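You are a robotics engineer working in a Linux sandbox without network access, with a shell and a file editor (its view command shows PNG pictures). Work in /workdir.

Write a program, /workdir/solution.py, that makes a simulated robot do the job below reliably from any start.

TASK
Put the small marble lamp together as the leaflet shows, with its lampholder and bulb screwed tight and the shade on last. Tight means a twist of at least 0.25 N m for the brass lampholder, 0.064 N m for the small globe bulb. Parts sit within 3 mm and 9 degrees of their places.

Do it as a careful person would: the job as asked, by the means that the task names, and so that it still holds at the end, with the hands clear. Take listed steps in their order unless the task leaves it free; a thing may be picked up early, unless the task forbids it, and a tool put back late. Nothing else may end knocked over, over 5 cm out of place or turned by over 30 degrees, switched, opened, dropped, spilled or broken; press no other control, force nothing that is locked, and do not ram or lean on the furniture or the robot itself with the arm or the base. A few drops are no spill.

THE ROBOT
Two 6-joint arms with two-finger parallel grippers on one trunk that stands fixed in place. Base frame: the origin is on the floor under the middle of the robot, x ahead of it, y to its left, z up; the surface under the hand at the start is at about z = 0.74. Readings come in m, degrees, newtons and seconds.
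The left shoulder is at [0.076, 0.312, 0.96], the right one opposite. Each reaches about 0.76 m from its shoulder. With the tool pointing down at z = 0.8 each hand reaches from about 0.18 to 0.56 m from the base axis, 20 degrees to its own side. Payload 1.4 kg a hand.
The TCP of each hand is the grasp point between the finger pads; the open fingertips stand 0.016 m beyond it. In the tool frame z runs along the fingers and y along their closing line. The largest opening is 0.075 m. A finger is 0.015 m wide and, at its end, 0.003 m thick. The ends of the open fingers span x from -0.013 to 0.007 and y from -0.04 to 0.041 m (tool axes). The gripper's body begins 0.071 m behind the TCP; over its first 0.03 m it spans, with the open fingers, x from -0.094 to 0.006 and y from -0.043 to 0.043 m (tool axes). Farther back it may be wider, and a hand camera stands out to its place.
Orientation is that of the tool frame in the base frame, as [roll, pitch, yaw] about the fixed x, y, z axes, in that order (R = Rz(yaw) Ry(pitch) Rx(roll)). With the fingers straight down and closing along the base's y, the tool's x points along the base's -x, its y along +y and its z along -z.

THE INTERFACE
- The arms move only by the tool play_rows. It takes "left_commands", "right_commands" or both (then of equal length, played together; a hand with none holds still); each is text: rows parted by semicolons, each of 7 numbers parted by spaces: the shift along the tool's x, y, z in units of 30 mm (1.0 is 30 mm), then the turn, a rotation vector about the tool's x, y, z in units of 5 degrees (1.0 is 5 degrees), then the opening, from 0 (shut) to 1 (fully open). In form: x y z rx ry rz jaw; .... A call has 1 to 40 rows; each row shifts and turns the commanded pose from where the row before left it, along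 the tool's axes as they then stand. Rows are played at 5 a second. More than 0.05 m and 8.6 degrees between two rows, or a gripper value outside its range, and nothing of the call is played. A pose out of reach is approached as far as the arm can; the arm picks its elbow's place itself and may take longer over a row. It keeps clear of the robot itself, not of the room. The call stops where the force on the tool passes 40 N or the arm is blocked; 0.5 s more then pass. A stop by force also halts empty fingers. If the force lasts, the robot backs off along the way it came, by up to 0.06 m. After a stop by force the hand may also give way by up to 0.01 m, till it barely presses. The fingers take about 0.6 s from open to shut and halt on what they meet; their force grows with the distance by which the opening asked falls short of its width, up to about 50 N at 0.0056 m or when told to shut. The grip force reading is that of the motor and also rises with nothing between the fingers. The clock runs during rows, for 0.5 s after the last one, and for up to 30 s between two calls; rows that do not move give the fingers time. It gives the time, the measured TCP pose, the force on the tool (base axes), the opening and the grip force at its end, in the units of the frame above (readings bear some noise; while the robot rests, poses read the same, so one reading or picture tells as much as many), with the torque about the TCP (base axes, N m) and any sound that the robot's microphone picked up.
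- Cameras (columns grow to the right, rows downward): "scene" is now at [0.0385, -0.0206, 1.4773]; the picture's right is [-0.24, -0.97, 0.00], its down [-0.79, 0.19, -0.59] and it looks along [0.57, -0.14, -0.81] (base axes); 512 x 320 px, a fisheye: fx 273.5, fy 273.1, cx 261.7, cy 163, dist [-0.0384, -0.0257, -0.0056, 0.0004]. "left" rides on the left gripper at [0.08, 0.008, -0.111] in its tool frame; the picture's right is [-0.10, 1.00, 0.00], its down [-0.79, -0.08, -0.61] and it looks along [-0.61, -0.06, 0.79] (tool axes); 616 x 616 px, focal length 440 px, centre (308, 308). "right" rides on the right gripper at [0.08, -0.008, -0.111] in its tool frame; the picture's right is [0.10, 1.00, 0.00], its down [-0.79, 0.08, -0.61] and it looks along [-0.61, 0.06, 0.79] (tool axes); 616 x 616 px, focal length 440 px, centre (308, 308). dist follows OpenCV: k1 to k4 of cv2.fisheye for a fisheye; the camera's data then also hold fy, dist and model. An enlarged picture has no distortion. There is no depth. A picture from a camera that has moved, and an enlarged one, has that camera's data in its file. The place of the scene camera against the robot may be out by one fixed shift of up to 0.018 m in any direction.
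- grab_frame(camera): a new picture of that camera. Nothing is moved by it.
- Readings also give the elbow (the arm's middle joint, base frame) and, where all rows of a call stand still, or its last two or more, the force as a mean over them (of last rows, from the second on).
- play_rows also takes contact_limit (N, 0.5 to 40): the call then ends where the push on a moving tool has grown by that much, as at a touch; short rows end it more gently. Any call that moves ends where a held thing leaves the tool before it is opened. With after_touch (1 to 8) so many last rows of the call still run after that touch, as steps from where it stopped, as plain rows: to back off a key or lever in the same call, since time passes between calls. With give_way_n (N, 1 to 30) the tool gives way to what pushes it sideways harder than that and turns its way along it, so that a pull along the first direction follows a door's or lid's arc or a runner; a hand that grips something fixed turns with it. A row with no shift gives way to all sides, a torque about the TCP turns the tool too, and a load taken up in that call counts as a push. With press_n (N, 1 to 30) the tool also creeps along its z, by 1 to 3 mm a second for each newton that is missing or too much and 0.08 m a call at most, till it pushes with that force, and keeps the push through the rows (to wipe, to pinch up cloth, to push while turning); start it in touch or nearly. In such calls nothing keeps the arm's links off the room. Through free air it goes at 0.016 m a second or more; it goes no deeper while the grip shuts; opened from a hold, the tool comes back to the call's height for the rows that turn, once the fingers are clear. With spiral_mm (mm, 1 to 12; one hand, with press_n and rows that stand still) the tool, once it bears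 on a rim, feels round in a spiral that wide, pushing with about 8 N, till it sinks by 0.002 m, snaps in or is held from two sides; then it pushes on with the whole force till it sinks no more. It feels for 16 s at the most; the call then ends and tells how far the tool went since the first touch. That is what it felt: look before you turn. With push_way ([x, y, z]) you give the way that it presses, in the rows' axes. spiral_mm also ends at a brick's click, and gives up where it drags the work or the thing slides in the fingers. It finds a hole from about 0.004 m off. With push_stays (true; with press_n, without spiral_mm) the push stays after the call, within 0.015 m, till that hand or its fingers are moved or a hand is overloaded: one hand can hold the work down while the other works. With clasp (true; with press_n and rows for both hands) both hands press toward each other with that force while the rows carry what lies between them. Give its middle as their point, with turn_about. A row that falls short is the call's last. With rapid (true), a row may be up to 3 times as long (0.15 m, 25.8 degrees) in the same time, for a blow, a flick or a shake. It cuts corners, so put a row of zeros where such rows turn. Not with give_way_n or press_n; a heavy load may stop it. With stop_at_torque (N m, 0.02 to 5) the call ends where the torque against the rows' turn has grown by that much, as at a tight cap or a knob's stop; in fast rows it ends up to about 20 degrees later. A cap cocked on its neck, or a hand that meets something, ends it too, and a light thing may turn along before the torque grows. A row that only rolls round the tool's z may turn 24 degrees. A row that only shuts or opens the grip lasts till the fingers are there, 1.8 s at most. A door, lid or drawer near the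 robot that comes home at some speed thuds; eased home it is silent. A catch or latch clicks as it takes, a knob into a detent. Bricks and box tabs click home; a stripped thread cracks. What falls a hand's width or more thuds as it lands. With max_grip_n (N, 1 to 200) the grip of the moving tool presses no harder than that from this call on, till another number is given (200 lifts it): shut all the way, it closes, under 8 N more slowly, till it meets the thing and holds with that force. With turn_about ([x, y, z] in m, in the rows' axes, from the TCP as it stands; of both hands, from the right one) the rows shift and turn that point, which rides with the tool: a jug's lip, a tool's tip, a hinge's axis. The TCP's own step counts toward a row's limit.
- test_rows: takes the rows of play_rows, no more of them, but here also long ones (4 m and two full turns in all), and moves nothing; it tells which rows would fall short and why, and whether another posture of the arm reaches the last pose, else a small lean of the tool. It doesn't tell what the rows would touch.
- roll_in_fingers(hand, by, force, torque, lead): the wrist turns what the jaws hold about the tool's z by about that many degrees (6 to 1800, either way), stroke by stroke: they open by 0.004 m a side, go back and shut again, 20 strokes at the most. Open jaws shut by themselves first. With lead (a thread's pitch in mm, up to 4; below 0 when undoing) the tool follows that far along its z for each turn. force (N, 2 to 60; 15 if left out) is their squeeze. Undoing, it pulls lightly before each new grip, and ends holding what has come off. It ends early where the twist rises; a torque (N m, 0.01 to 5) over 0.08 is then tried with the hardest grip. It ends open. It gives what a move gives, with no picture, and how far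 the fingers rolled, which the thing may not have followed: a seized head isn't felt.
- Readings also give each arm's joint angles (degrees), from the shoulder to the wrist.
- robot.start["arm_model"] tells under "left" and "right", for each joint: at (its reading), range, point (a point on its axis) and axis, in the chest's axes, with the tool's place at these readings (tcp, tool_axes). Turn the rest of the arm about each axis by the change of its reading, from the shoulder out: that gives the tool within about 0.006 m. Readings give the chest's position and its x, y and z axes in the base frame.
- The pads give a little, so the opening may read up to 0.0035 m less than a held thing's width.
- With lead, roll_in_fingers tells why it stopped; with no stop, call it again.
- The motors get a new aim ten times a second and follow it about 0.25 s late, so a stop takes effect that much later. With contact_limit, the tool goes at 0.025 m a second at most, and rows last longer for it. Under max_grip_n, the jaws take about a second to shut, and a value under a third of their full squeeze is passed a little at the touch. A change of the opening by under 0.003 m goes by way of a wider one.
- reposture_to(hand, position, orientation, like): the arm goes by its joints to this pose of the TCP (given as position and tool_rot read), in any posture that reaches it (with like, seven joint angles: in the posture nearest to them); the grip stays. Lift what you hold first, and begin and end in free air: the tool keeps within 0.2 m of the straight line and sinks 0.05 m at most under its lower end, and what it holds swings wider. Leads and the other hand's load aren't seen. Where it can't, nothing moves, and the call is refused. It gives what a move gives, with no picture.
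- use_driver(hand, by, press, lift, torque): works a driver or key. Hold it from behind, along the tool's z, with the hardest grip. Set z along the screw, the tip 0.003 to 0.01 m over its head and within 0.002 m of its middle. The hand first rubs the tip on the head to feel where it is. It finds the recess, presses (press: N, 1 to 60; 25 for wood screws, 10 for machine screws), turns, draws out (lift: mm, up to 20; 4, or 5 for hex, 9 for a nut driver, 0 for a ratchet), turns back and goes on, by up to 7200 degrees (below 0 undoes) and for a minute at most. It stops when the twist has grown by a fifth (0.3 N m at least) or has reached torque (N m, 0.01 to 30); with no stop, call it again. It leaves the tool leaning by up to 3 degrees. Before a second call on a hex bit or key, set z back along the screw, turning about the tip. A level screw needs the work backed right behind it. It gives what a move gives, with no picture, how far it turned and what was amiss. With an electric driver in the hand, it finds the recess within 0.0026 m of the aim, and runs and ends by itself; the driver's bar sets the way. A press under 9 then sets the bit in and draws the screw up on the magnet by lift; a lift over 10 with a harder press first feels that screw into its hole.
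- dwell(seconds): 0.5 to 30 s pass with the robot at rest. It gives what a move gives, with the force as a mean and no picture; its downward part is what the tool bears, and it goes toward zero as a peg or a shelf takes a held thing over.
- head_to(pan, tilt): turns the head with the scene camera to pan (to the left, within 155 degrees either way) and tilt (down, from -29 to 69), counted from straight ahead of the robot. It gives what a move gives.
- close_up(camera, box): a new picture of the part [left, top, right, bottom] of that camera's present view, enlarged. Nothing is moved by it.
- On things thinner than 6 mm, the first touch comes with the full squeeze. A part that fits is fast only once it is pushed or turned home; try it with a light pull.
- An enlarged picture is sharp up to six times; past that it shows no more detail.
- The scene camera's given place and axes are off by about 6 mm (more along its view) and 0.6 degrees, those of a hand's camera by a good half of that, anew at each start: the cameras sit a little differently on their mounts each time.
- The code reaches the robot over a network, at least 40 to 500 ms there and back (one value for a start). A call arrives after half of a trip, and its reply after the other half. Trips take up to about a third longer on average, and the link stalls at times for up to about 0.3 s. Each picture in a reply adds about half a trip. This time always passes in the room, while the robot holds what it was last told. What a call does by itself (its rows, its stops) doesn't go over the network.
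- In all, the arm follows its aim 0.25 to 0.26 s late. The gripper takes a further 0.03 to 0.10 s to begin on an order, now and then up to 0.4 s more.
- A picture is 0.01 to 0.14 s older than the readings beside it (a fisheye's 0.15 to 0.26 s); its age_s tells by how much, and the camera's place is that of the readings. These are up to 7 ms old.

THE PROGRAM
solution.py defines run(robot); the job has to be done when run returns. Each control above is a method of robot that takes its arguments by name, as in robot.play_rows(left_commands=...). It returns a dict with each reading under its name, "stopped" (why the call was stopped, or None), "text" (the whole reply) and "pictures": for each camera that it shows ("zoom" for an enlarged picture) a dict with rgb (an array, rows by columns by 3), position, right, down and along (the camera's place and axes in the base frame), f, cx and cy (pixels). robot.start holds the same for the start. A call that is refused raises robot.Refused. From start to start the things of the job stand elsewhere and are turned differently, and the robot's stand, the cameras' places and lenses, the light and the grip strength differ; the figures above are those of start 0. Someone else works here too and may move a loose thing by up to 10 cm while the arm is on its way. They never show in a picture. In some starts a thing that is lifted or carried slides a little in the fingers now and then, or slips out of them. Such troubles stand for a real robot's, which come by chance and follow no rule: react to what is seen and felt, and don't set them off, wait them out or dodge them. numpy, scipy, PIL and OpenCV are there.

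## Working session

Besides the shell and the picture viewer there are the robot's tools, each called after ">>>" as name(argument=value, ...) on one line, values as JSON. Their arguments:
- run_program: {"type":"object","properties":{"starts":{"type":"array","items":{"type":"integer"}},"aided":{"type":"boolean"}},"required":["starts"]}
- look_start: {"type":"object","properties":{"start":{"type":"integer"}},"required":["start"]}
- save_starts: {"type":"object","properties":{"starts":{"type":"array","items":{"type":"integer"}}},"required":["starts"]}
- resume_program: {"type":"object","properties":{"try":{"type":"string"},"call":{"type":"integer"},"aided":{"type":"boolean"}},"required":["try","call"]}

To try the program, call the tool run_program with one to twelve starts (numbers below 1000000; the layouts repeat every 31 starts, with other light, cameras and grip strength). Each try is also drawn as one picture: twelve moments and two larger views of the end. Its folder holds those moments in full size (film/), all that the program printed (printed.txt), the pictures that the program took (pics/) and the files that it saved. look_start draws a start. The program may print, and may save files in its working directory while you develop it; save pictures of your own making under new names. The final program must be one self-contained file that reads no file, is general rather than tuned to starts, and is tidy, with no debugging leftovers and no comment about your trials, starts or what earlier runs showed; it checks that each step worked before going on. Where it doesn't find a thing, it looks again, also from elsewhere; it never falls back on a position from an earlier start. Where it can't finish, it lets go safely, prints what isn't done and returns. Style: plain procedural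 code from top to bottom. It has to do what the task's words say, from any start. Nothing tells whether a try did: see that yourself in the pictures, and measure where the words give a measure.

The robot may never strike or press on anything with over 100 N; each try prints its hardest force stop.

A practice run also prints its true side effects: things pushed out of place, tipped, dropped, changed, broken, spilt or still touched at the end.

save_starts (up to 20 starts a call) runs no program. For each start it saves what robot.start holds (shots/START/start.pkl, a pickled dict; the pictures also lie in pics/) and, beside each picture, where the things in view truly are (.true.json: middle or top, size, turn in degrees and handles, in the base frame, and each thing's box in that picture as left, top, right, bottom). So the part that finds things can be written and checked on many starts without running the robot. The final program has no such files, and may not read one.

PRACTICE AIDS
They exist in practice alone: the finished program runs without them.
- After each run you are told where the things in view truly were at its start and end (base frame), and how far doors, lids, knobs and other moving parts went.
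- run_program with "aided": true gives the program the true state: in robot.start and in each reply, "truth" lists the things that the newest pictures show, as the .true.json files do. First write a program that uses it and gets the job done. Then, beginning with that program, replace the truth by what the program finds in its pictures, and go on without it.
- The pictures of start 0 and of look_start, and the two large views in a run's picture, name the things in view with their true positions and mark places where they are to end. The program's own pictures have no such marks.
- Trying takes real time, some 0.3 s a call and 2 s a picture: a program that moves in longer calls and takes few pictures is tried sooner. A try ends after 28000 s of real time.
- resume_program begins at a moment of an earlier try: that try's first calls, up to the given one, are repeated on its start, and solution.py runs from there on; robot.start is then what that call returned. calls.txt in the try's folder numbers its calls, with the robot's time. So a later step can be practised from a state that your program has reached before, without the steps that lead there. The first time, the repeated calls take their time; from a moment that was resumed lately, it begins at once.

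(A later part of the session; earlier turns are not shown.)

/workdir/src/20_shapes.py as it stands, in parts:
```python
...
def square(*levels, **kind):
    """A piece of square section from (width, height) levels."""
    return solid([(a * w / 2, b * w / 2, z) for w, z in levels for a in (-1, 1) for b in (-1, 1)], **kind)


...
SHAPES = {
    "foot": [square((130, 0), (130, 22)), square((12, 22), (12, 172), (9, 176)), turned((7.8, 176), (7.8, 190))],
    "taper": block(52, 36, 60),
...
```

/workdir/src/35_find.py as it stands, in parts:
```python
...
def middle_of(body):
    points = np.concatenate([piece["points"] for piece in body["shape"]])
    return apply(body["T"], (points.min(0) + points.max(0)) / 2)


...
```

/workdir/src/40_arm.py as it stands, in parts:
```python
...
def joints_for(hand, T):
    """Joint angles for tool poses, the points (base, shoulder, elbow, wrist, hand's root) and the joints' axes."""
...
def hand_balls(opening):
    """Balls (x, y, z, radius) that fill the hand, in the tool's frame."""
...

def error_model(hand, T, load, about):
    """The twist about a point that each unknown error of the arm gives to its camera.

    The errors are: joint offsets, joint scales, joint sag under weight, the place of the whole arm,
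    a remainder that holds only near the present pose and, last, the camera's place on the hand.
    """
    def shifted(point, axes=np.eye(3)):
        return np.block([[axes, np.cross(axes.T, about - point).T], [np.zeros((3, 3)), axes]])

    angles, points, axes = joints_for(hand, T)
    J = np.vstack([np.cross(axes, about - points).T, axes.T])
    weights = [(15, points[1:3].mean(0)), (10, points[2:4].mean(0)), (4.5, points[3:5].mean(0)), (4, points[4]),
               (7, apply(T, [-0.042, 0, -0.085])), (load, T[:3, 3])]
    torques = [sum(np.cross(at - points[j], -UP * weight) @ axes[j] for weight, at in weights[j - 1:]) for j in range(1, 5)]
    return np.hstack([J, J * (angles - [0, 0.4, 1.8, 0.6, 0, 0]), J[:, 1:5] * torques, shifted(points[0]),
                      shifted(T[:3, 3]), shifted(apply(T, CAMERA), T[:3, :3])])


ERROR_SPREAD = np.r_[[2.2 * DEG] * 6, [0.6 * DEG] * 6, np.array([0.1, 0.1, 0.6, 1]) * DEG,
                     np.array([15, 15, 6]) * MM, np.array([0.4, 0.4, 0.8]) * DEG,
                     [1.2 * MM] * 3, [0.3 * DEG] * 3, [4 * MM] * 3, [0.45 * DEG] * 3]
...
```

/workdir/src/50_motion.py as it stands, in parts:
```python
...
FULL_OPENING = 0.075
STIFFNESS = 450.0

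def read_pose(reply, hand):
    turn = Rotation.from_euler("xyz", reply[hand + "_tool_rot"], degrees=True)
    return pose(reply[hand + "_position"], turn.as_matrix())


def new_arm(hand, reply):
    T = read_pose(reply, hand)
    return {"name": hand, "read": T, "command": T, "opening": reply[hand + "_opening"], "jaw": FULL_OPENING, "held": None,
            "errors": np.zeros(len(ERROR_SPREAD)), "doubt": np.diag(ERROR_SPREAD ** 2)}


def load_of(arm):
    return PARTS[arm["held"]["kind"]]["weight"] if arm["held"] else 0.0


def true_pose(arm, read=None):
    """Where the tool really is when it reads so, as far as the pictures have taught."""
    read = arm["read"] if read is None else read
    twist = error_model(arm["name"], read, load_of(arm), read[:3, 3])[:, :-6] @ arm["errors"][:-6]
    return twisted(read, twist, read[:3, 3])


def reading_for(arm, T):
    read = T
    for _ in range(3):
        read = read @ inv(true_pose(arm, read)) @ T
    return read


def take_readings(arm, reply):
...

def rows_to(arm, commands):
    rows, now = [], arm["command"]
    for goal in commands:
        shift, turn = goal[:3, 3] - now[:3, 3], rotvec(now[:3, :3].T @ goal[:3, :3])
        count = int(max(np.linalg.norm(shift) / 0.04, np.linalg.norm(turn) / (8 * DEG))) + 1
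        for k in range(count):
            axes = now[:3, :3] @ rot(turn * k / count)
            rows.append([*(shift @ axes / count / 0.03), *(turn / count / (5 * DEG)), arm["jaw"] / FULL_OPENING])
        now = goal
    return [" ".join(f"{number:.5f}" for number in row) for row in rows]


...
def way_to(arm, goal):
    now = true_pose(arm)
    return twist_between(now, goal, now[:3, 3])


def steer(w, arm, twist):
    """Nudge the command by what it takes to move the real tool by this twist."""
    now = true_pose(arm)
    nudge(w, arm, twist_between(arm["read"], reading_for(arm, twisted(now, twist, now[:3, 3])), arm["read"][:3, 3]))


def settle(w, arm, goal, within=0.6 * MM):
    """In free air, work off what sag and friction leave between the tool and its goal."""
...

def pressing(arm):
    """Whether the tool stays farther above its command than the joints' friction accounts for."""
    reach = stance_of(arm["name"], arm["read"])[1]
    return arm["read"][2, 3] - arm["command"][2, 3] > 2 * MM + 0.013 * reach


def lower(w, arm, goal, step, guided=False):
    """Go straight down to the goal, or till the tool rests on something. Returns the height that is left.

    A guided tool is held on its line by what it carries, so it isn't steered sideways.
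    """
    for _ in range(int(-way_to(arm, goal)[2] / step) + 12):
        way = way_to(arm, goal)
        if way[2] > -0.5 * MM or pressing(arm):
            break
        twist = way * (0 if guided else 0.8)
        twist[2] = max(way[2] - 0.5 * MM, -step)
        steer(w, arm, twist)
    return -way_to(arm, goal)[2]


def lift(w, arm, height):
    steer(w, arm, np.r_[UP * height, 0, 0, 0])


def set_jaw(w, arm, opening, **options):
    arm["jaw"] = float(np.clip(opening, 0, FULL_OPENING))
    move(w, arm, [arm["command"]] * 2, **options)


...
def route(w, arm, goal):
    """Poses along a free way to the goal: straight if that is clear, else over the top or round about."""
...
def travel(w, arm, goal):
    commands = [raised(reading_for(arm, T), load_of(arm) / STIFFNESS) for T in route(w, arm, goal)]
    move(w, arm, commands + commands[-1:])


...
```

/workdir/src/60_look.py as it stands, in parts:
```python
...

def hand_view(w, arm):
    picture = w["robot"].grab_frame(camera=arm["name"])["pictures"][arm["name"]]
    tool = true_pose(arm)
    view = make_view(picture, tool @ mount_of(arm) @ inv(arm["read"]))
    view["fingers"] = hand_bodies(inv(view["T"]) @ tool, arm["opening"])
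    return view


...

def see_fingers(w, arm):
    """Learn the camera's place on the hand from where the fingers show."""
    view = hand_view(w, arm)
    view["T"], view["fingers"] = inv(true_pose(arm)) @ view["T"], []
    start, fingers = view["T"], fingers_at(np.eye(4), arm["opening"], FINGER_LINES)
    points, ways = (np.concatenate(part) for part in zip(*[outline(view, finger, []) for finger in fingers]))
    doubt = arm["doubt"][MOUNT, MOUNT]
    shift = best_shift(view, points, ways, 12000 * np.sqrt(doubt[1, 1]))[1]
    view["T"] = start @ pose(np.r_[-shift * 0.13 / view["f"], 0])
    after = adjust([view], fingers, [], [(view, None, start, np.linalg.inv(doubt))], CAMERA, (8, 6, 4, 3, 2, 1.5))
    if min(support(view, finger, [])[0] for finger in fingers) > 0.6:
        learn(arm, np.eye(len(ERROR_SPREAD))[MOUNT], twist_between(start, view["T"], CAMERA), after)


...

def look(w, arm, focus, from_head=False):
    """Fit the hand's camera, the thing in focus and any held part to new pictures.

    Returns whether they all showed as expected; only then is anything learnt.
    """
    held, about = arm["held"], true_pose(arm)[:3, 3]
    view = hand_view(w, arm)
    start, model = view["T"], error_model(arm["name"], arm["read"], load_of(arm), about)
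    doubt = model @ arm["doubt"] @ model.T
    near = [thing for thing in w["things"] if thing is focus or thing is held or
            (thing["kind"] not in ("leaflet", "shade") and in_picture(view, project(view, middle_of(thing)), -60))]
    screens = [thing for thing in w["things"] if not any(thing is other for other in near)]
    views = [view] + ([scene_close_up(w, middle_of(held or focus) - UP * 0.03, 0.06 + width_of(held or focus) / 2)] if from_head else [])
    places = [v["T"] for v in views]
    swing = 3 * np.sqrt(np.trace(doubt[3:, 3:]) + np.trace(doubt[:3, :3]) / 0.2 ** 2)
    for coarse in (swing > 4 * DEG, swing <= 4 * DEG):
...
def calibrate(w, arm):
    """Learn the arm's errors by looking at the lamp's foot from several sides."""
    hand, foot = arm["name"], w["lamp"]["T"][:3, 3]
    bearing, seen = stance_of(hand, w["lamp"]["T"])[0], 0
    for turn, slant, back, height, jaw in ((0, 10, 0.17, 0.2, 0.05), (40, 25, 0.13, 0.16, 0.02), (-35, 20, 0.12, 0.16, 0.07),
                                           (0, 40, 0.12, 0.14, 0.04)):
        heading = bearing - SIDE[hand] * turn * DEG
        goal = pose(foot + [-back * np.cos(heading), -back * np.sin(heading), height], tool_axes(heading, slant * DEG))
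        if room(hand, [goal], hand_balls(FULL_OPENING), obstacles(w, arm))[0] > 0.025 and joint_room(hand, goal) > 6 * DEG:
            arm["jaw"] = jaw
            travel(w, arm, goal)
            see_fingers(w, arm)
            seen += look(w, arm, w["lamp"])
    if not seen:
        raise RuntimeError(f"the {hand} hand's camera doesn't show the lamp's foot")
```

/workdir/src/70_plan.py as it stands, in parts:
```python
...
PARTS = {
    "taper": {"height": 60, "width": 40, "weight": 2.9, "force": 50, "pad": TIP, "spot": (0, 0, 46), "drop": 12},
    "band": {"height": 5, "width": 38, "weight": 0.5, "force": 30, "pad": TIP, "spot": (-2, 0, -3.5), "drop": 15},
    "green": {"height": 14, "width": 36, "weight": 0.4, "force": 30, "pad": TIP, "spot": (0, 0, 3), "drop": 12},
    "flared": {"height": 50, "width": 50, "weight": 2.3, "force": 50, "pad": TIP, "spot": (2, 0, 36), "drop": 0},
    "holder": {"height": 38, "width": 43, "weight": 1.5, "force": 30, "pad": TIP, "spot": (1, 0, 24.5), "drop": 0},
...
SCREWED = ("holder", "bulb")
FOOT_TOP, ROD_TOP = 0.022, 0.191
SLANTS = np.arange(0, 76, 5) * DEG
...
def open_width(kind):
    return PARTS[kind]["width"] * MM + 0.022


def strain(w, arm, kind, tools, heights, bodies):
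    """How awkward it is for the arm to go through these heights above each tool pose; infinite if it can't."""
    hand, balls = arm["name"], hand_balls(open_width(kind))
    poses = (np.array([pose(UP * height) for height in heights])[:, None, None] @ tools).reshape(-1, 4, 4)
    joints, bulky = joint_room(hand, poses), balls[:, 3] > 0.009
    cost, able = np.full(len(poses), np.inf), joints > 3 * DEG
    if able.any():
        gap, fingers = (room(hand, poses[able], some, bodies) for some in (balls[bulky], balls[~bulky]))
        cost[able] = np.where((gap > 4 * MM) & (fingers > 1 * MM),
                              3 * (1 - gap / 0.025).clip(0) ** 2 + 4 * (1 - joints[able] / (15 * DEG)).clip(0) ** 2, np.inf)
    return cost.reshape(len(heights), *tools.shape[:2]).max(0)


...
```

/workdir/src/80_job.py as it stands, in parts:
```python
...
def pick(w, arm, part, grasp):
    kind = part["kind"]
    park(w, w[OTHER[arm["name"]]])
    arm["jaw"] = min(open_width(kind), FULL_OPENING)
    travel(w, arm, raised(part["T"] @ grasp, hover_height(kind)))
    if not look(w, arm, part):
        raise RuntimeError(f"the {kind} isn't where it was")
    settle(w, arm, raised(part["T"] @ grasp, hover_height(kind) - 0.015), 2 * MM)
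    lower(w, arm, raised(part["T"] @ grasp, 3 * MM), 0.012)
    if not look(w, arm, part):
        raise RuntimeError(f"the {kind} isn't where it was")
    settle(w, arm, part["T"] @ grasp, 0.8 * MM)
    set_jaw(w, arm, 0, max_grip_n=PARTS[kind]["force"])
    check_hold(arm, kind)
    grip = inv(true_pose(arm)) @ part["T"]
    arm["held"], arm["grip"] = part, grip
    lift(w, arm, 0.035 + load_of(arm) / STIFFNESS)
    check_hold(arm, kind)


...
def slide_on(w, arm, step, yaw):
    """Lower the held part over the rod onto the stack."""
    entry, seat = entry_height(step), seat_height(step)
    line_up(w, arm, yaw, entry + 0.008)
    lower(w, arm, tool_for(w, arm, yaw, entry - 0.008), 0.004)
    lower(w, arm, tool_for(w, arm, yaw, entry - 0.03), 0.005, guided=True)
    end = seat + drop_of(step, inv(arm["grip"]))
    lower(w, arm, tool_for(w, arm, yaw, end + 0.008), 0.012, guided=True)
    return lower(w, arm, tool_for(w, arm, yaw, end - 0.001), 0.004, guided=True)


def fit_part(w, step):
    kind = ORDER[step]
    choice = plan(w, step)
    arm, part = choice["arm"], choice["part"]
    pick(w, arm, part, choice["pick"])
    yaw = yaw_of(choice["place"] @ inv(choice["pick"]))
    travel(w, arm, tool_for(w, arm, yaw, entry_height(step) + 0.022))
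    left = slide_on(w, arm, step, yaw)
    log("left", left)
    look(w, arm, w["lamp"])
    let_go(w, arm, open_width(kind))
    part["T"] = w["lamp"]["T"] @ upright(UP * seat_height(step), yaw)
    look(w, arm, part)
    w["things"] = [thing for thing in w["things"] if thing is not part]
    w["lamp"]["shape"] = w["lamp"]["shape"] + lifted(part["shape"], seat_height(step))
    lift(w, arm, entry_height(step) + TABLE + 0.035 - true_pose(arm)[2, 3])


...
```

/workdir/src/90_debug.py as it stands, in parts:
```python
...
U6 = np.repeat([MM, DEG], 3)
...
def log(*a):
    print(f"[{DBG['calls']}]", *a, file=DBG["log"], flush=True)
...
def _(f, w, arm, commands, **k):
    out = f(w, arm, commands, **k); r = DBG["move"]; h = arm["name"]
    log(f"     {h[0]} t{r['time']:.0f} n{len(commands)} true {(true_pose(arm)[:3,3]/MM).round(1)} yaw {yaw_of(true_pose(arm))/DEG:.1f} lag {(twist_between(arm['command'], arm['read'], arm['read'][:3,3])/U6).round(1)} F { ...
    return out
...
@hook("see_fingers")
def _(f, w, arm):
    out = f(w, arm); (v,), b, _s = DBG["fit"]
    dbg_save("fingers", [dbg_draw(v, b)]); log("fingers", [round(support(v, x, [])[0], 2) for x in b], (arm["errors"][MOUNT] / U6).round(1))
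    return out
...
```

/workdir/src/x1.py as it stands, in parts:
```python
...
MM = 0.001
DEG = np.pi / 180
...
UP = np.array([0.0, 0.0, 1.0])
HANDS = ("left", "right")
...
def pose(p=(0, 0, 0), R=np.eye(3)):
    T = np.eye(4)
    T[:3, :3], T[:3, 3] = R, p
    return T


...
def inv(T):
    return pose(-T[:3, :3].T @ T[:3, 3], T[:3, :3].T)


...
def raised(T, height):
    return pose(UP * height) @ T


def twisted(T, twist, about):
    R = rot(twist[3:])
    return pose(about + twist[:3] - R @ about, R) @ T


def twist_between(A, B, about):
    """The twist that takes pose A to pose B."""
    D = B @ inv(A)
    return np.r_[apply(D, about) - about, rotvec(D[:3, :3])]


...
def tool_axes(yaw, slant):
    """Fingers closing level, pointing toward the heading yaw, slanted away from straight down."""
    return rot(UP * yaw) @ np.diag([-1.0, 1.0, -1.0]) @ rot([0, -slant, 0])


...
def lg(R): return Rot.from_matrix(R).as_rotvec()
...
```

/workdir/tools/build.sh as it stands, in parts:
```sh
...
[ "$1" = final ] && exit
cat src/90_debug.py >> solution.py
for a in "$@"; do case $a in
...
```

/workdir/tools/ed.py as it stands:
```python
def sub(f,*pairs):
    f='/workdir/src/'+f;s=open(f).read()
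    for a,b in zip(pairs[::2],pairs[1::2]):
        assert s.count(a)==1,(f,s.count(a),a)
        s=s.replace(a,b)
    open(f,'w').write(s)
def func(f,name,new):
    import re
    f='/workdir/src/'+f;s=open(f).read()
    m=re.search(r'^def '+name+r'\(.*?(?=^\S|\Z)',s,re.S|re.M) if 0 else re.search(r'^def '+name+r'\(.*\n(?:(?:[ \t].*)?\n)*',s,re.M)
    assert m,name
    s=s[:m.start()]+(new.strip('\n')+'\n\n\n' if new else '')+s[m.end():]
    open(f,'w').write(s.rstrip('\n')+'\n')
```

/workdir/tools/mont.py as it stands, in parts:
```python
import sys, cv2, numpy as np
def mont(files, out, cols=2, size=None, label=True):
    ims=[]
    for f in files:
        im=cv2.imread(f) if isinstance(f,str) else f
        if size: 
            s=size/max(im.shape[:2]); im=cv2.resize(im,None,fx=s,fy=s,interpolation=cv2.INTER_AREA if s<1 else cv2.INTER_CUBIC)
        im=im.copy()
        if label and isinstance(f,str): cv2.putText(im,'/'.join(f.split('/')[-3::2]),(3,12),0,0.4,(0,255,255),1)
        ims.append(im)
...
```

```bash
cd /workdir && grep -vE "^\[[0-9]+\]      [lr] t|^\[10\]" $(ls -d runs/* | tail -1)/log.txt | cut -c1-250 | head -70
```

```text
[12] fingers [1.0, 0.79] [-2.8  0.4  1.2 -0.2  0.2  0.1]
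[13] look right foot True cpu 0.4 [('foot', '0.86/200')] tool [  1.2 -11.4   0.3  -0.7   1.5  -0.6] focus [0. 0. 0. 0.]  TRUE [0.355, -0.08, 0.835] yaw -90.0 tilt 0 z [0.74, 0.931] diff [ 1.9 -4.5  0. ]
[15] fingers [0.77, 0.68] [-2.8  0.1  1.2 -0.2  0.2  0.1]
[16] look right foot True cpu 0.3 [('foot', '0.77/315')] tool [ 0.7  2.  -0.1  0.4 -0.1  0.5] focus [0. 0. 0. 0.]  TRUE [0.355, -0.08, 0.835] yaw -90.0 tilt 0 z [0.74, 0.931] diff [ 1.9 -4.5  0. ]
[18] fingers [0.93, 0.95] [-2.9  0.3  1.5 -0.2  0.2  0.1]
[19] look right foot True cpu 0.2 [('foot', '0.85/267')] tool [-0.4 -1.6 -1.8 -0.4  0.2  0.4] focus [0. 0. 0. 0.]  TRUE [0.355, -0.08, 0.835] yaw -90.0 tilt 0 z [0.74, 0.931] diff [ 1.9 -4.5  0. ]
[23] fingers [0.72, 0.97] [-0.2 -1.6 -2.7 -0.1 -0.1  0.1]
[24] look left foot True cpu 0.3 [('foot', '0.90/261')] tool [ -2.  -12.9   4.4  -0.9  -3.4   1.5] focus [0. 0. 0. 0.]  TRUE [0.355, -0.08, 0.835] yaw -90.0 tilt 0 z [0.74, 0.931] diff [ 1.9 -4.5  0. ]
[26] fingers [0.68, 0.3] [-0.1 -1.8 -2.7 -0.1 -0.1  0.1]
[27] look left foot True cpu 0.2 [('foot', '0.79/256')] tool [-0.6  1.  -2.  -0.  -0.1 -0.1] focus [0. 0. 0. 0.]  TRUE [0.355, -0.08, 0.835] yaw -90.0 tilt 0 z [0.74, 0.931] diff [ 1.9 -4.5  0. ]
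[29] fingers [0.93, 0.99] [-0.3 -1.6 -2.5 -0.1 -0.1  0.2]
[30] look left foot True cpu 0.2 [('foot', '0.82/297')] tool [-0.9 -0.  -0.3  0.  -0.   0.1] focus [0. 0. 0. 0.]  TRUE [0.355, -0.08, 0.835] yaw -90.0 tilt 0 z [0.74, 0.931] diff [ 1.9 -4.5  0. ]
[32] fingers [0.69, 0.46] [-0.3 -1.7 -2.5 -0.1 -0.1  0.1]
[33] look left foot True cpu 0.2 [('foot', '0.86/393')] tool [-1.6  1.6 -0.8 -0.1  0.2 -0.3] focus [0. 0. 0. 0.]  TRUE [0.355, -0.08, 0.835] yaw -90.0 tilt 0 z [0.74, 0.931] diff [ 1.9 -4.5  0. ]
[35] look left taper True cpu 0.1 [('taper', '0.97/133')] tool [-0.4 -0.1  1.3  0.  -0.1 -0.4] focus [-0.3 -0.1  0.1 -0.5]  TRUE [0.346, 0.06, 0.77] yaw 69.0 tilt 0 z [0.74, 0.8] diff [ 0.2 -4.2  0.1]
[40] look left taper True cpu 0.1 [('taper', '0.97/166')] tool [-0.7  0.8  0.8  0.  -0.1 -0.1] focus [ 1.1 -0.2 -0.  -0.4]  TRUE [0.346, 0.06, 0.77] yaw 69.0 tilt 0 z [0.74, 0.8] diff [ 1.3 -4.4  0.1]
[48] look left foot True cpu 0.2 [('foot', '0.72/53', '0.97/187'), ('taper', '0.85/152', '0.86/120')] tool [-2.2  0.5 -2.1  0.1  0.2 -0.1] focus [0. 0. 0. 0.]  TRUE [0.355, -0.08, 0.835] yaw -90.0 tilt 0 z [0.74, 0.931] diff [ 1.9 -4.5  0. ]
[48]     held [346.8 -72.6 940.7] yaw -88.4 lean 4.1 in hand [ 0.8  0.1 -1.1 -0.7  0.6 -0. ] to lamp [-10.   11.9 200.7]  TRUE [0.346, -0.07, 0.97] yaw 1.0 tilt 4 z [0.938, 1.003] diff [ 1.8 -4.5  0.6]
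[57] look left foot True cpu 0.2 [('foot', '0.47/59', '0.94/215'), ('taper', '0.88/152', '0.89/124')] tool [ 0.3  0.2 -0.2  0.  -0.1  0. ] focus [0. 0. 0. 0.]  TRUE [0.355, -0.08, 0.835] yaw -90.0 tilt 0 z [0.74, 0.931] diff [ 1.9 -4.5  0. ]
[57]     held [356.9 -83.3 938.8] yaw -89.5 lean 0.2 in hand [-0.  -0.4  0.1 -0.2  0.  -0. ] to lamp [  0.1   1.2 198.8]  TRUE [0.355, -0.079, 0.968] yaw 0.0 tilt 0 z [0.938, 0.998] diff [ 1.9 -4.3  0.8]
[89] left 0.0017285127264685674
[90] look left foot True cpu 0.1 [('foot', '0.97/192'), ('taper', '0.94/153')] tool [ 2.5  2.5 -0.4 -0.3  0.   0.3] focus [0. 0. 0. 0.]  TRUE [0.355, -0.08, 0.835] yaw -90.0 tilt 0 z [0.74, 0.931] diff [ 1.9 -4.5  0. ]
[90]     held [356.9 -85.3 762.9] yaw -91.3 lean 1.0 in hand [-0.7 -0.1  0.3  0.7  1.9  0.4] to lamp [ 0.1 -0.9 22.9]  TRUE [0.355, -0.08, 0.794] yaw -1.0 tilt 0 z [0.764, 0.824] diff [ 2.1 -4.9 -1.1]
[93] look left taper True cpu 0.1 [('taper', '0.96/153')] tool [-0.  -0.  -1.   0.1  0.1  0.1] focus [ 0.4 -0.6  0.4 -0.9]  TRUE [0.355, -0.08, 0.794] yaw -1.0 tilt 0 z [0.764, 0.824] diff [ 2.2 -5.1 -1.6]
[96] look left band True cpu 0.2 [('band', '0.69/75'), ('band', '0.69/120'), ('band', '0.97/87')] tool [ 0.4 -0.3 -0.3 -0.1  0.1  0.1] focus [-0.1  0.6 -0.1 -0.1]  TRUE [0.44, 0.195, 0.757] yaw -90.0 tilt 0 z [0.755, 0.76] diff [ 0.1 -2.   0.4]
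[100] look left band True cpu 0.2 [('band', '0.96/49'), ('band', '0.87/104'), ('band', '0.95/225')] tool [-0.1 -0.5  0.  -0.2  0.  -0.1] focus [ 0.1 -0.1  0.   0.1]  TRUE [0.44, 0.195, 0.757] yaw -90.0 tilt 0 z [0.755, 0.76] diff [ 0.2 -2.2  0.4]
[102] Traceback (most recent call last):
  File "solution.py", line 1319, in _
    try: f(Spy(robot))
         ~^^^^^^^^^^^^
  File "solution.py", line 1228, in run
    fit_part(w, w["done"])
    ~~~~~~~~^^^^^^^^^^^^^^
  File "solution.py", line 1193, in fit_part
    pick(w, arm, part, choice["pick"])
    ~~~~^^^^^^^^^^^^^^^^^^^^^^^^^^^^^^
  File "solution.py", line 1155, in pick
    check_hold(arm, kind)
    ~~~~~~~~~~^^^^^^^^^^^
  File "solution.py", line 1139, in check_hold
    raise RuntimeError(f"the {kind} isn't between the fingers")
RuntimeError: the band isn't between the fingers

[102] real 161 cpu 13
```

```bash
cd /workdir && grep -E "^\[(4[1-9]|5[0-9]|6[0-9]|7[048]|8[0-9]|9[0-9]|10[0-2])\]      [lr] t" runs/013_start4/log.txt | sed 's/  */ /g' | cut -c1-170; python3 tools/mont.py v/a.png 1 1128 runs/013_start4/o0057_look.jpg;  python3 tools/mont.py v/b.png 2 500 runs/013_start4/o0090_look.jpg runs/013_start4/o0100_look.jpg; python3 tools/mont.py v/a.png 1 1000 v/a.png v/b.png
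```

```text
[41] l t76 n1 true [338. 58.4 799.8] yaw -21.2 lag [-2.4 -0.6 -0.3 0.2 -0. 0.2] F [0.0, 0.0, 0.4] T [0.0, 0.0, 0.01] o 61.9 g 0.1 
[42] l t77 n1 true [339.3 59.8 799.7] yaw -21.7 lag [-1.5 -0. -0.8 0.2 -0.1 0. ] F [-0.4, 0.0, -0.5] T [-0.01, -0.03, 0.01] o 61.9 g 0.1 
[43] l t78 n1 true [338.8 59. 799.6] yaw -21.8 lag [-1. -0.2 -1.3 0.2 -0.1 -0.2] F [-1.1, 0.2, 0.0] T [0.0, -0.02, -0.04] o 61.9 g 0.0 
[44] l t79 n2 true [337.6 59.7 798.9] yaw -21.9 lag [-2.2 0.5 -1.9 0.3 0.3 -0.3] F [0.6, -0.4, 1.1] T [0.05, 0.0, -0.02] o 39.2 g 44.7 {'max_grip_n': 50}
[45] l t80 n3 true [328.9 68.3 826.1] yaw -21.9 lag [-12.2 10.3 -14.6 2.6 2.9 -0.3] F [-0.4, 0.6, -4.6] T [-0.07, -0.04, 0.01] o 39.2 g 45.1 
[46] l t87 n27 true [ 350.8 -67.7 1002.1] yaw -89.2 lag [ -7.2 7. -14.9 3.1 2. 0.5] F [-2.5, 1.9, -3.6] T [0.06, 0.0, 0.03] o 39.2 g 44.9 
[49] l t88 n1 true [358.5 -75.7 998.7] yaw -90.4 lag [ -5.6 6.6 -14.1 3. 2.1 0.7] F [-4.3, 1.2, -4.1] T [0.03, 0.01, 0.06] o 39.2 g 45.0 
[50] l t89 n1 true [357.6 -75. 995.5] yaw -90.6 lag [ -5.1 7.1 -16.4 3.1 2.3 0.7] F [-4.4, 2.5, -4.8] T [0.0, 0.0, 0.06] o 39.2 g 44.6 
[51] l t90 n1 true [356.2 -75.2 995.9] yaw -90.6 lag [ -6. 7.4 -18.2 3.4 2.6 0.6] F [-1.5, -0.4, -3.6] T [0.0, -0.03, 0.01] o 39.2 g 44.8 
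[52] l t90 n1 true [357.7 -76.3 997.1] yaw -90.5 lag [ -5.2 6.4 -19.1 3.2 2.4 0.7] F [1.0, -0.9, -3.2] T [0.02, 0.01, -0.01] o 39.2 g 44.6 
[53] l t91 n1 true [357.1 -74.6 997.3] yaw -90.5 lag [ -5.1 7.2 -19.6 3.3 2.4 0.7] F [0.6, 0.5, -2.4] T [0.04, 0.01, 0.03] o 39.2 g 44.6 
[54] l t92 n1 true [355.6 -75.7 997.3] yaw -90.6 lag [ -6.4 6.9 -20.1 3.3 2.4 0.7] F [-0.7, 1.0, -5.3] T [-0.04, -0.05, -0.05] o 39.2 g 44.5 
[55] l t93 n1 true [356.9 -74.4 997.9] yaw -90.5 lag [ -6.4 7.8 -20. 3.4 2.4 0.7] F [-0.3, 0.7, -2.9] T [0.02, 0.0, 0.01] o 39.2 g 44.4 
[58] l t94 n1 true [358.5 -75.1 998.3] yaw -90.6 lag [ -4.9 7.4 -15.6 3.1 2. 0.8] F [2.7, -2.3, -0.4] T [0.1, 0.07, 0.02] o 39.2 g 44.8 
[59] l t95 n1 true [356.3 -76.8 995.7] yaw -91.0 lag [ -6. 5.7 -14.2 2.9 1.9 0.5] F [0.5, 0.3, -0.7] T [0.09, 0.05, -0.06] o 39.2 g 44.5 
[60] l t95 n1 true [357.5 -74.5 991.9] yaw -90.6 lag [ -5.6 6.7 -14. 3. 2. 0.7] F [-0.3, -0.6, -2.1] T [0.03, 0.02, 0.0] o 39.2 g 44.7 
[61] l t96 n1 true [357. -74. 989.] yaw -90.6 lag [ -6. 7.7 -13. 3. 2. 0.8] F [0.1, 0.0, -1.6] T [0.04, 0.03, 0.01] o 39.2 g 44.5 
[62] l t97 n1 true [357.6 -74. 982.4] yaw -90.7 lag [ -5.7 8.9 -15.4 3. 2.2 0.8] F [-3.3, 2.7, -4.1] T [0.04, -0.05, 0.05] o 39.2 g 44.6 
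[63] l t98 n1 true [357.3 -75.1 981.4] yaw -90.7 lag [ -5.8 8.8 -15.4 3. 2.4 0.8] F [0.1, 0.7, -1.9] T [0.04, 0.03, -0.02] o 39.2 g 44.7 
[64] l t98 n1 true [358.6 -75.2 978.6] yaw -90.7 lag [ -4.4 8.6 -13.3 2.9 2.3 0.8] F [4.6, -3.4, -1.4] T [0.09, 0.08, 0.04] o 39.2 g 44.8 
[65] l t99 n1 true [357.2 -75.3 972.6] yaw -90.8 lag [ -5.9 8.5 -14.2 3. 2.4 0.7] F [0.7, -0.5, -3.1] T [0.04, 0.03, -0.02] o 39.2 g 44.5 
[66] l t100 n1 true [357.6 -75.1 967.7] yaw -90.7 lag [ -5.5 8.7 -14.1 2.9 2.3 0.8] F [2.0, -1.1, -0.8] T [0.11, 0.08, 0.0] o 39.2 g 44.4 
[67] l t101 n1 true [356.8 -75.7 962.7] yaw -90.8 lag [ -6.2 8.1 -14.2 2.9 2.3 0.7] F [-3.4, 1.9, -3.4] T [0.0, 0.04, -0.01] o 39.2 g 44.9 
[68] l t102 n1 true [356.8 -75.4 960.2] yaw -90.8 lag [ -6.2 8.4 -13.4 2.8 2.2 0.7] F [-0.1, 0.1, -2.2] T [0.02, 0.03, 0.0] o 39.2 g 44.9 
[69] l t102 n1 true [356.9 -75.7 946.9] yaw -90.9 lag [ -6.2 8.1 -14.6 2.9 2.4 0.6] F [0.1, 0.3, -2.3] T [0.03, 0.05, 0.02] o 39.2 g 44.6 
[70] l t103 n1 true [356. -75.9 936.8] yaw -91.0 lag [ -7. 7.8 -12.8 2.7 2.2 0.5] F [2.4, -1.3, -1.4] T [0.04, 0.08, -0.02] o 39.2 g 44.5 
[74] l t106 n1 true [356.2 -75.8 888.9] yaw -90.9 lag [ -6.8 7.9 -12.9 2.7 2.2 0.6] F [0.8, 0.2, -1.3] T [-0.03, 0.1, 0.0] o 39.2 g 44.5 
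[78] l t109 n1 true [356. -75.8 840.7] yaw -90.8 lag [ -7.1 7.9 -13.1 2.7 2.3 0.6] F [-0.4, -1.2, -2.3] T [0.04, 0.07, -0.06] o 39.2 g 44.6 
[80] l t111 n1 true [355.8 -75.7 825.8] yaw -90.9 lag [ -7.3 8. -12.1 2.7 2.2 0.6] F [1.1, -0.6, -2.5] T [0.06, 0.04, -0.04] o 39.2 g 44.4 
[81] l t112 n1 true [355.4 -76.1 822.9] yaw -90.9 lag [ -7.6 7.5 -11. 2.6 2.2 0.6] F [0.3, -0.3, 0.2] T [0.16, 0.04, 0.03] o 39.2 g 44.5 
[82] l t112 n1 true [356.3 -76.1 822.4] yaw -90.8 lag [-6.6 7.4 -8.1 2.4 2. 0.6] F [-0.1, 0.0, 1.6] T [0.17, -0.01, 0.1] o 39.2 g 44.9 
[83] l t113 n1 true [355.6 -76.6 822.4] yaw -90.9 lag [-7.2 6.8 -5.1 2.3 2. 0.5] F [-1.2, 3.2, 2.9] T [0.06, -0.11, 0.02] o 39.2 g 44.4 
[84] l t114 n1 true [355.9 -76.6 822.2] yaw -91.1 lag [-6.7 6.7 -2.3 2. 2.2 0.4] F [-2.1, 3.7, 2.2] T [0.1, -0.04, 0.06] o 39.2 g 44.8 
[85] l t115 n1 true [355.5 -76.8 822.1] yaw -91.1 lag [-7. 6.4 0.4 1.8 2.1 0.4] F [-2.5, 3.9, 4.4] T [0.16, -0.12, 0.1] o 39.2 g 44.9 
[86] l t116 n1 true [355.5 -76.9 822. ] yaw -91.3 lag [-6.9 6.3 3.1 1.6 2.2 0.2] F [-2.2, 3.3, 6.0] T [0.12, -0.12, 0.12] o 39.2 g 44.6 
[87] l t116 n1 true [355.4 -77. 821.9] yaw -91.3 lag [-6.9 6.1 5.6 1.4 2.3 0.2] F [-3.1, 6.3, 6.1] T [0.15, -0.12, 0.11] o 39.2 g 44.4 
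[88] l t117 n1 true [355.5 -77.3 821.7] yaw -91.7 lag [-6.6 5.9 7.9 0.9 2.5 -0.1] F [-5.3, 8.8, 9.0] T [0.1, -0.38, 0.08] o 39.2 g 44.6 
[89] l t118 n1 true [355.6 -77. 821.6] yaw -91.8 lag [-6.4 6.2 10.1 0.4 2.4 -0.3] F [-4.3, 8.1, 7.7] T [0.09, -0.24, 0.09] o 39.2 g 45.0 
[91] l t119 n1 true [358.8 -73.4 822. ] yaw -91.5 lag [ 0.7 1.2 2.3 -0. 0.1 0. ] F [1.6, -1.7, 0.8] T [0.04, -0.13, 0.09] o 39.2 g 44.6 
[92] l t120 n2 true [358.2 -74.3 822.4] yaw -91.5 lag [-0.1 0.6 1.9 -0. 0.1 0. ] F [1.0, 0.5, 0.3] T [0.04, 0.05, 0.01] o 61.9 g 0.0 
[94] l t123 n10 true [357. -74.8 962.8] yaw -91.6 lag [-0.9 0.7 -1.7 0.1 0.2 -0.1] F [-0.1, -0.6, -2.3] T [0.0, -0.04, 0.02] o 61.9 g 0.0 
[95] l t128 n23 true [440.7 200. 809. ] yaw -89.7 lag [ 1.1 -2.1 3.6 -0.3 -0.3 -0.1] F [-0.2, 0.4, 0.3] T [0.0, 0.02, 0.02] o 60.2 g 0.1 
[97] l t130 n2 true [438.9 203.7 790. ] yaw -89.6 lag [ 0. -1.7 3.8 -0.1 -0.1 -0.1] F [0.3, -0.6, 0.4] T [-0.03, 0.0, 0.03] o 60.2 g 0.1 
[98] l t130 n1 true [439.8 203.7 776.9] yaw -89.6 lag [ 0.1 -1.5 2.6 0. -0. -0.1] F [-0.5, 0.0, 0.9] T [-0.03, 0.04, -0.02] o 60.2 g 0.0 
[99] l t131 n1 true [440. 203.8 768.3] yaw -89.6 lag [ 0.2 -1.1 2.1 0.2 -0.1 -0.1] F [-2.7, -0.9, 1.0] T [-0.04, 0.04, 0.05] o 60.2 g 0.1 
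[101] l t132 n1 true [439.8 203.3 766.8] yaw -89.7 lag [-0.1 -1. 2.7 0.2 -0. -0.4] F [-0.7, -0.1, 0.7] T [-0.04, 0.05, 0.05] o 60.2 g 0.0 
[102] l t134 n2 true [439.8 203. 764.5] yaw -89.6 lag [-0.1 -1.3 0.3 0.2 -0.4 -0.2] F [-2.1, -0.3, 0.1] T [-0.01, -0.33, 0.1] o 50.0 g 25.9 {'max_grip_n': 30}
```

View /workdir/v/a.png

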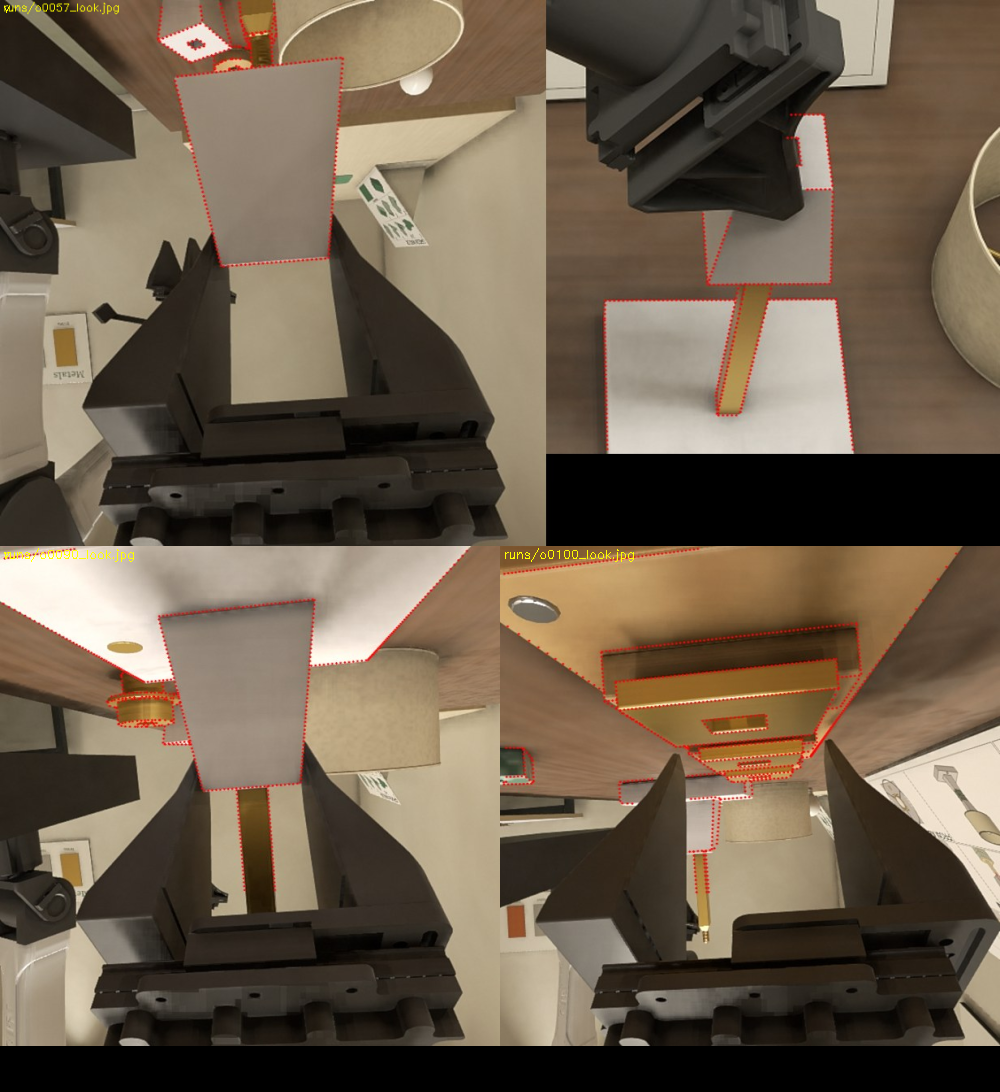

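```bash
cd /workdir/tools && cat > t7.py <<'E'
from off import *
w,_=pickle.load(open(glob.glob('/workdir/runs/013_start4/state_*_1.pkl')[0],'rb'))
arm=w['left'];U=np.repeat([MM,DEG],3)
for p,yaw,lag in(([357,-75,997],-90.5,[-5.8,7.1,-19.5,3.3,2.4,.7]),([357,-75,980],-90.7,[-5.7,8.5,-14.3,2.95,2.25,.75]),([356,-76,860],-90.8,[-7,7.9,-13,2.7,2.25,.6]),([329,68,826],-21.9,[-12.2,10.3,-14.6,2.6,2.9,-.3])):
    R=reading_for(arm,pose(np.array(p)*MM,tool_axes(yaw*DEG,55*DEG)))
    C=twisted(R,-np.array(lag)*U,R[:3,3]);q,pts,ax=joints_for('left',R)
    J=np.vstack([np.cross(ax,R[:3,3]+R[:3,2]*.012-pts).T,ax.T]);tau=-J[2]*2.9;dq=q-joints_for('left',C)[0]
    print('tau',tau.round(2),'dq',(dq/DEG).round(2),'pred',(tau/[80,80,80,10,10,10]/DEG).round(2))
E
python3 t7.py
```

```text
tau [0.   1.3  1.06 0.33 0.22 0.  ] dq [-0.19  0.78  1.22  1.96  1.35  0.02] pred [0.   0.93 0.76 1.91 1.28 0.03]
tau [0.   1.3  1.05 0.33 0.22 0.  ] dq [0.02 0.34 0.86 2.42 1.11 0.01] pred [0.   0.93 0.75 1.9  1.28 0.03]
tau [0.   1.31 0.93 0.33 0.22 0.  ] dq [-0.08  0.58  0.49  2.31  0.92 -0.12] pred [0.   0.94 0.67 1.91 1.28 0.03]
tau [ 0.    0.99  0.83  0.47 -0.08 -0.  ] dq [-0.1   0.36  1.11  2.45 -0.33 -0.1 ] pred [ 0.    0.71  0.6   2.68 -0.47 -0.01]
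```

```bash
cd /workdir/tools && python3 - <<'E'
from ed import *
sub('20_shapes.py','square((130, 0), (130, 22)), square((12, 22), (12, 172), (9, 176))','square((130, 0), (130, 24)), square((12, 24), (12, 172), (9, 176))')
sub('70_plan.py','FOOT_TOP, ROD_TOP = 0.022','FOOT_TOP, ROD_TOP = 0.024','"weight": 2.9','"weight": 2.8','"weight": 2.3','"weight": 2.2',
'''    hand, balls = arm["name"], hand_balls(open_width(kind))
''','''    hand, balls = arm["name"], np.unique(np.r_[hand_balls(open_width(kind)), hand_balls(PARTS[kind]["width"] * MM)], axis=0)
''')
sub('40_arm.py','''def error_model(''','''def jacobian(hand, T, about):
    _, points, axes = joints_for(hand, T)
    return np.vstack([np.cross(axes, about - points).T, axes.T])


def error_model(''','''    J = np.vstack([np.cross(axes, about - points).T, axes.T])
''','''    J = jacobian(hand, T, about)
''')
f='50_motion.py'
sub(f,'STIFFNESS = 450.0','''JOINT_STIFFNESS = np.array([80.0, 80.0, 80.0, 10.0, 10.0, 10.0])
JOINT_FRICTION = np.array([0.2, 0.35, 0.35, 0.05, 0.03, 0.03])''')
func(f,'new_arm','''
def new_arm(hand, reply):
    """An arm's state. Its aim is where it should read; its command also makes up for the load that it bears."""
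    T = read_pose(reply, hand)
    return {"name": hand, "read": T, "aim": T, "command": T, "opening": reply[hand + "_opening"], "jaw": FULL_OPENING,
            "held": None, "load": 0.0, "errors": np.zeros(len(ERROR_SPREAD)), "doubt": np.diag(ERROR_SPREAD ** 2)}
''')
func(f,'load_of','')
sub(f,'read, load_of(arm), read[:3, 3]','read, arm["load"], read[:3, 3]','def rows_to(','''def load_point(arm, T):
    return middle_of(dict(arm["held"], T=T @ arm["grip"])) if arm["held"] else T[:3, 3]


def command_for(arm, aim):
    torques = jacobian(arm["name"], aim, load_point(arm, aim))[2] * arm["load"]
    return twisted(aim, jacobian(arm["name"], aim, aim[:3, 3]) @ (torques / JOINT_STIFFNESS), aim[:3, 3])


def felt(arm):
    """The force and torque on the tool beyond its load, from how far the soft joints are off their command."""
    hand, read = arm["name"], arm["read"]
    J = jacobian(hand, read, load_point(arm, read))
    torques = JOINT_STIFFNESS * (joints_for(hand, read)[0] - joints_for(hand, arm["command"])[0]) + J[2] * arm["load"]
    weighted = J / JOINT_FRICTION ** 2
    return np.linalg.solve(weighted @ J.T + np.diag(np.array([3, 3, 5, 0.15, 0.15, 0.5]) ** -2), weighted @ torques)


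def rows_to(''')
func(f,'play','''
def play(w, arm, aims, **options):
    """Take the arm through these aims. Returns why it stopped short, if it did."""
    commands = [command_for(arm, aim) for aim in aims]
    rows = rows_to(arm, commands)
    for first in range(0, len(rows), 40):
        reply = w["robot"].play_rows(**{arm["name"] + "_commands": ";".join(rows[first:first + 40])}, **options)
        for hand in HANDS:
            take_readings(w[hand], reply)
        if reply["stopped"] or "out of reach" in reply["text"]:
            arm["aim"] = arm["command"] = arm["read"]
            return reply["stopped"] or "out of reach"
    arm["aim"], arm["command"] = aims[-1], commands[-1]
    return None
''')
func(f,'move','''
def move(w, arm, aims, **options):
    stop = play(w, arm, aims, **options)
    if stop:
        raise RuntimeError(f"the {arm['name']} arm stopped: {stop}")
''')
func(f,'nudge','')
func(f,'steer','''
def steer(w, arm, twist):
    """Shift the aim by what it takes to move the real tool by this twist."""
    now, count = true_pose(arm), int(np.linalg.norm(twist[:3]) / 0.015) + 1
    move(w, arm, [reading_for(arm, twisted(now, twist * (k + 1) / count, now[:3, 3])) @ inv(arm["read"]) @ arm["aim"]
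                  for k in range(count)])
''')
func(f,'settle','''
def settle(w, arm, goal, within=0.9 * MM):
    """In free air, work off what friction leaves between the tool and its goal."""
    for gain in (1.0, 0.9, 0.7, 0.7, 0.5, 0.5):
        way = way_to(arm, goal)
        if np.linalg.norm(way[:3]) < within and np.linalg.norm(way[3:]) < 0.7 * DEG:
            return
        steer(w, arm, gain * way)
''')
func(f,'pressing','')
sub(f,'or pressing(arm):','or felt(arm)[2] > 2.5:','(0 if guided else 0.8)','(0 if guided else 0.6)','[arm["command"]] * 2','[arm["aim"]] * 2',
'''    commands = [raised(reading_for(arm, T), load_of(arm) / STIFFNESS) for T in route(w, arm, goal)]
    move(w, arm, commands + commands[-1:])''','''    aims = [reading_for(arm, T) for T in route(w, arm, goal)]
    move(w, arm, aims + aims[-1:])''')
func(f,'let_go','''
def bear_down(w, arm, force):
    """Leave the held part's weight to what it rests on, and press it down lightly."""
    arm["load"] = -force
    move(w, arm, [arm["read"]])


def let_go(w, arm, opening):
    arm["held"], arm["load"], arm["aim"] = None, 0.0, arm["read"]
    set_jaw(w, arm, opening)
''')
f='60_look.py'
sub(f,'arm["read"], load_of(arm), about','arm["read"], arm["load"], about',
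'''def hand_view(w, arm):
    picture = w["robot"].grab_frame(camera=arm["name"])["pictures"][arm["name"]]
''','''def hand_picture(w, arm):
    return w["robot"].grab_frame(camera=arm["name"])["pictures"][arm["name"]]


def hand_view(arm, picture):
''','''def see_fingers(w, arm):''','''def see_fingers(arm, picture):''','''    view = hand_view(w, arm)
    view["T"], view''','''    view = hand_view(arm, picture)
    view["T"], view''','from_head=False):','from_head=False, picture=None):','''    view = hand_view(w, arm)
''','''    view = hand_view(arm, picture or hand_picture(w, arm))
''','''            see_fingers(w, arm)
            seen += look(w, arm, w["lamp"])''','''            picture = hand_picture(w, arm)
            see_fingers(arm, picture)
            seen += look(w, arm, w["lamp"], picture=picture)''',
'(0, 10, 0.17, 0.2, 0.05), (40, 25, 0.13, 0.16, 0.02), (-35, 20, 0.12, 0.16, 0.07)','(-30, 15, 0.15, 0.19, 0.07), (5, 25, 0.14, 0.17, 0.05), (40, 25, 0.13, 0.16, 0.065)','(0, 40, 0.12, 0.14, 0.04)','(20, 45, 0.12, 0.14, 0.06)')
sub('90_debug.py','''def _(f, w, arm):
    out = f(w, arm); (v,)''','''def _(f, arm, picture):
    out = f(arm, picture); (v,)''','''lag {(twist_between(arm['command'], arm['read'], arm['read'][:3,3])/U6).round(1)} F {r[h+'_ft_force']} T {r[h+'_torque']} o''','''lag {(twist_between(arm['aim'], arm['read'], arm['read'][:3,3])/U6).round(1)} F {felt(arm)[:3].round(1)} T {felt(arm)[3:].round(2)} Tz {r[h+'_torque'][2]} o''')
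f='80_job.py'
sub(f,'''    arm["held"], arm["grip"] = part, grip
    lift(w, arm, 0.035 + load_of(arm) / STIFFNESS)''','''    arm["held"], arm["grip"], arm["load"], arm["aim"] = part, grip, PARTS[kind]["weight"], arm["read"]
    lift(w, arm, 0.04)''','end + 0.008), 0.012, guided','end + 0.006), 0.022, guided','entry - 0.03), 0.005, guided','entry - 0.03), 0.007, guided',
'def fit_part(','''def swing(w, arm, angle, **options):
    """Turn the tool about the lamp's axis."""
    count, now, axis = int(abs(angle) / (6 * DEG)) + 1, true_pose(arm), w["lamp"]["T"][:3, 3]
    return play(w, arm, [reading_for(arm, twisted(now, np.r_[0, 0, 0, UP * angle * (k + 1) / count], axis))
                         for k in range(count)], **options)


def fit_part(''','''    look(w, arm, w["lamp"])
    let_go''','''    bear_down(w, arm, 0.5)
    let_go''')
E
cd .. && tools/build.sh
cat > tools/lg.sh <<'E'
#!/bin/bash
# lg.sh RUN [from to [moves]]
f=$(ls -d /workdir/runs/$1* | head -1)/log.txt
awk -v a=${2:-0} -v b=${3:-99999} -v m=${4:-0} '{n=$1; gsub(/[\[\]]/,"",n); if ($1 ~ /^\[[0-9]+\]$/) c=n+0; if (c>=a && c<=b && (m || $2 !~ /^[lr]$/)) print}' $f | sed -E 's/ +/ /g; s/\[ /[/g; s/ \]/]/g; s/focus \[0\. 0\. 0\. 0\.\].*//; s/cpu [0-9.]+ //; s/TRUE \[[^]]*\]/TRUE/; s/[(),'"'"']//g'
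E
chmod +x tools/lg.sh
```

```text
(no output)
```

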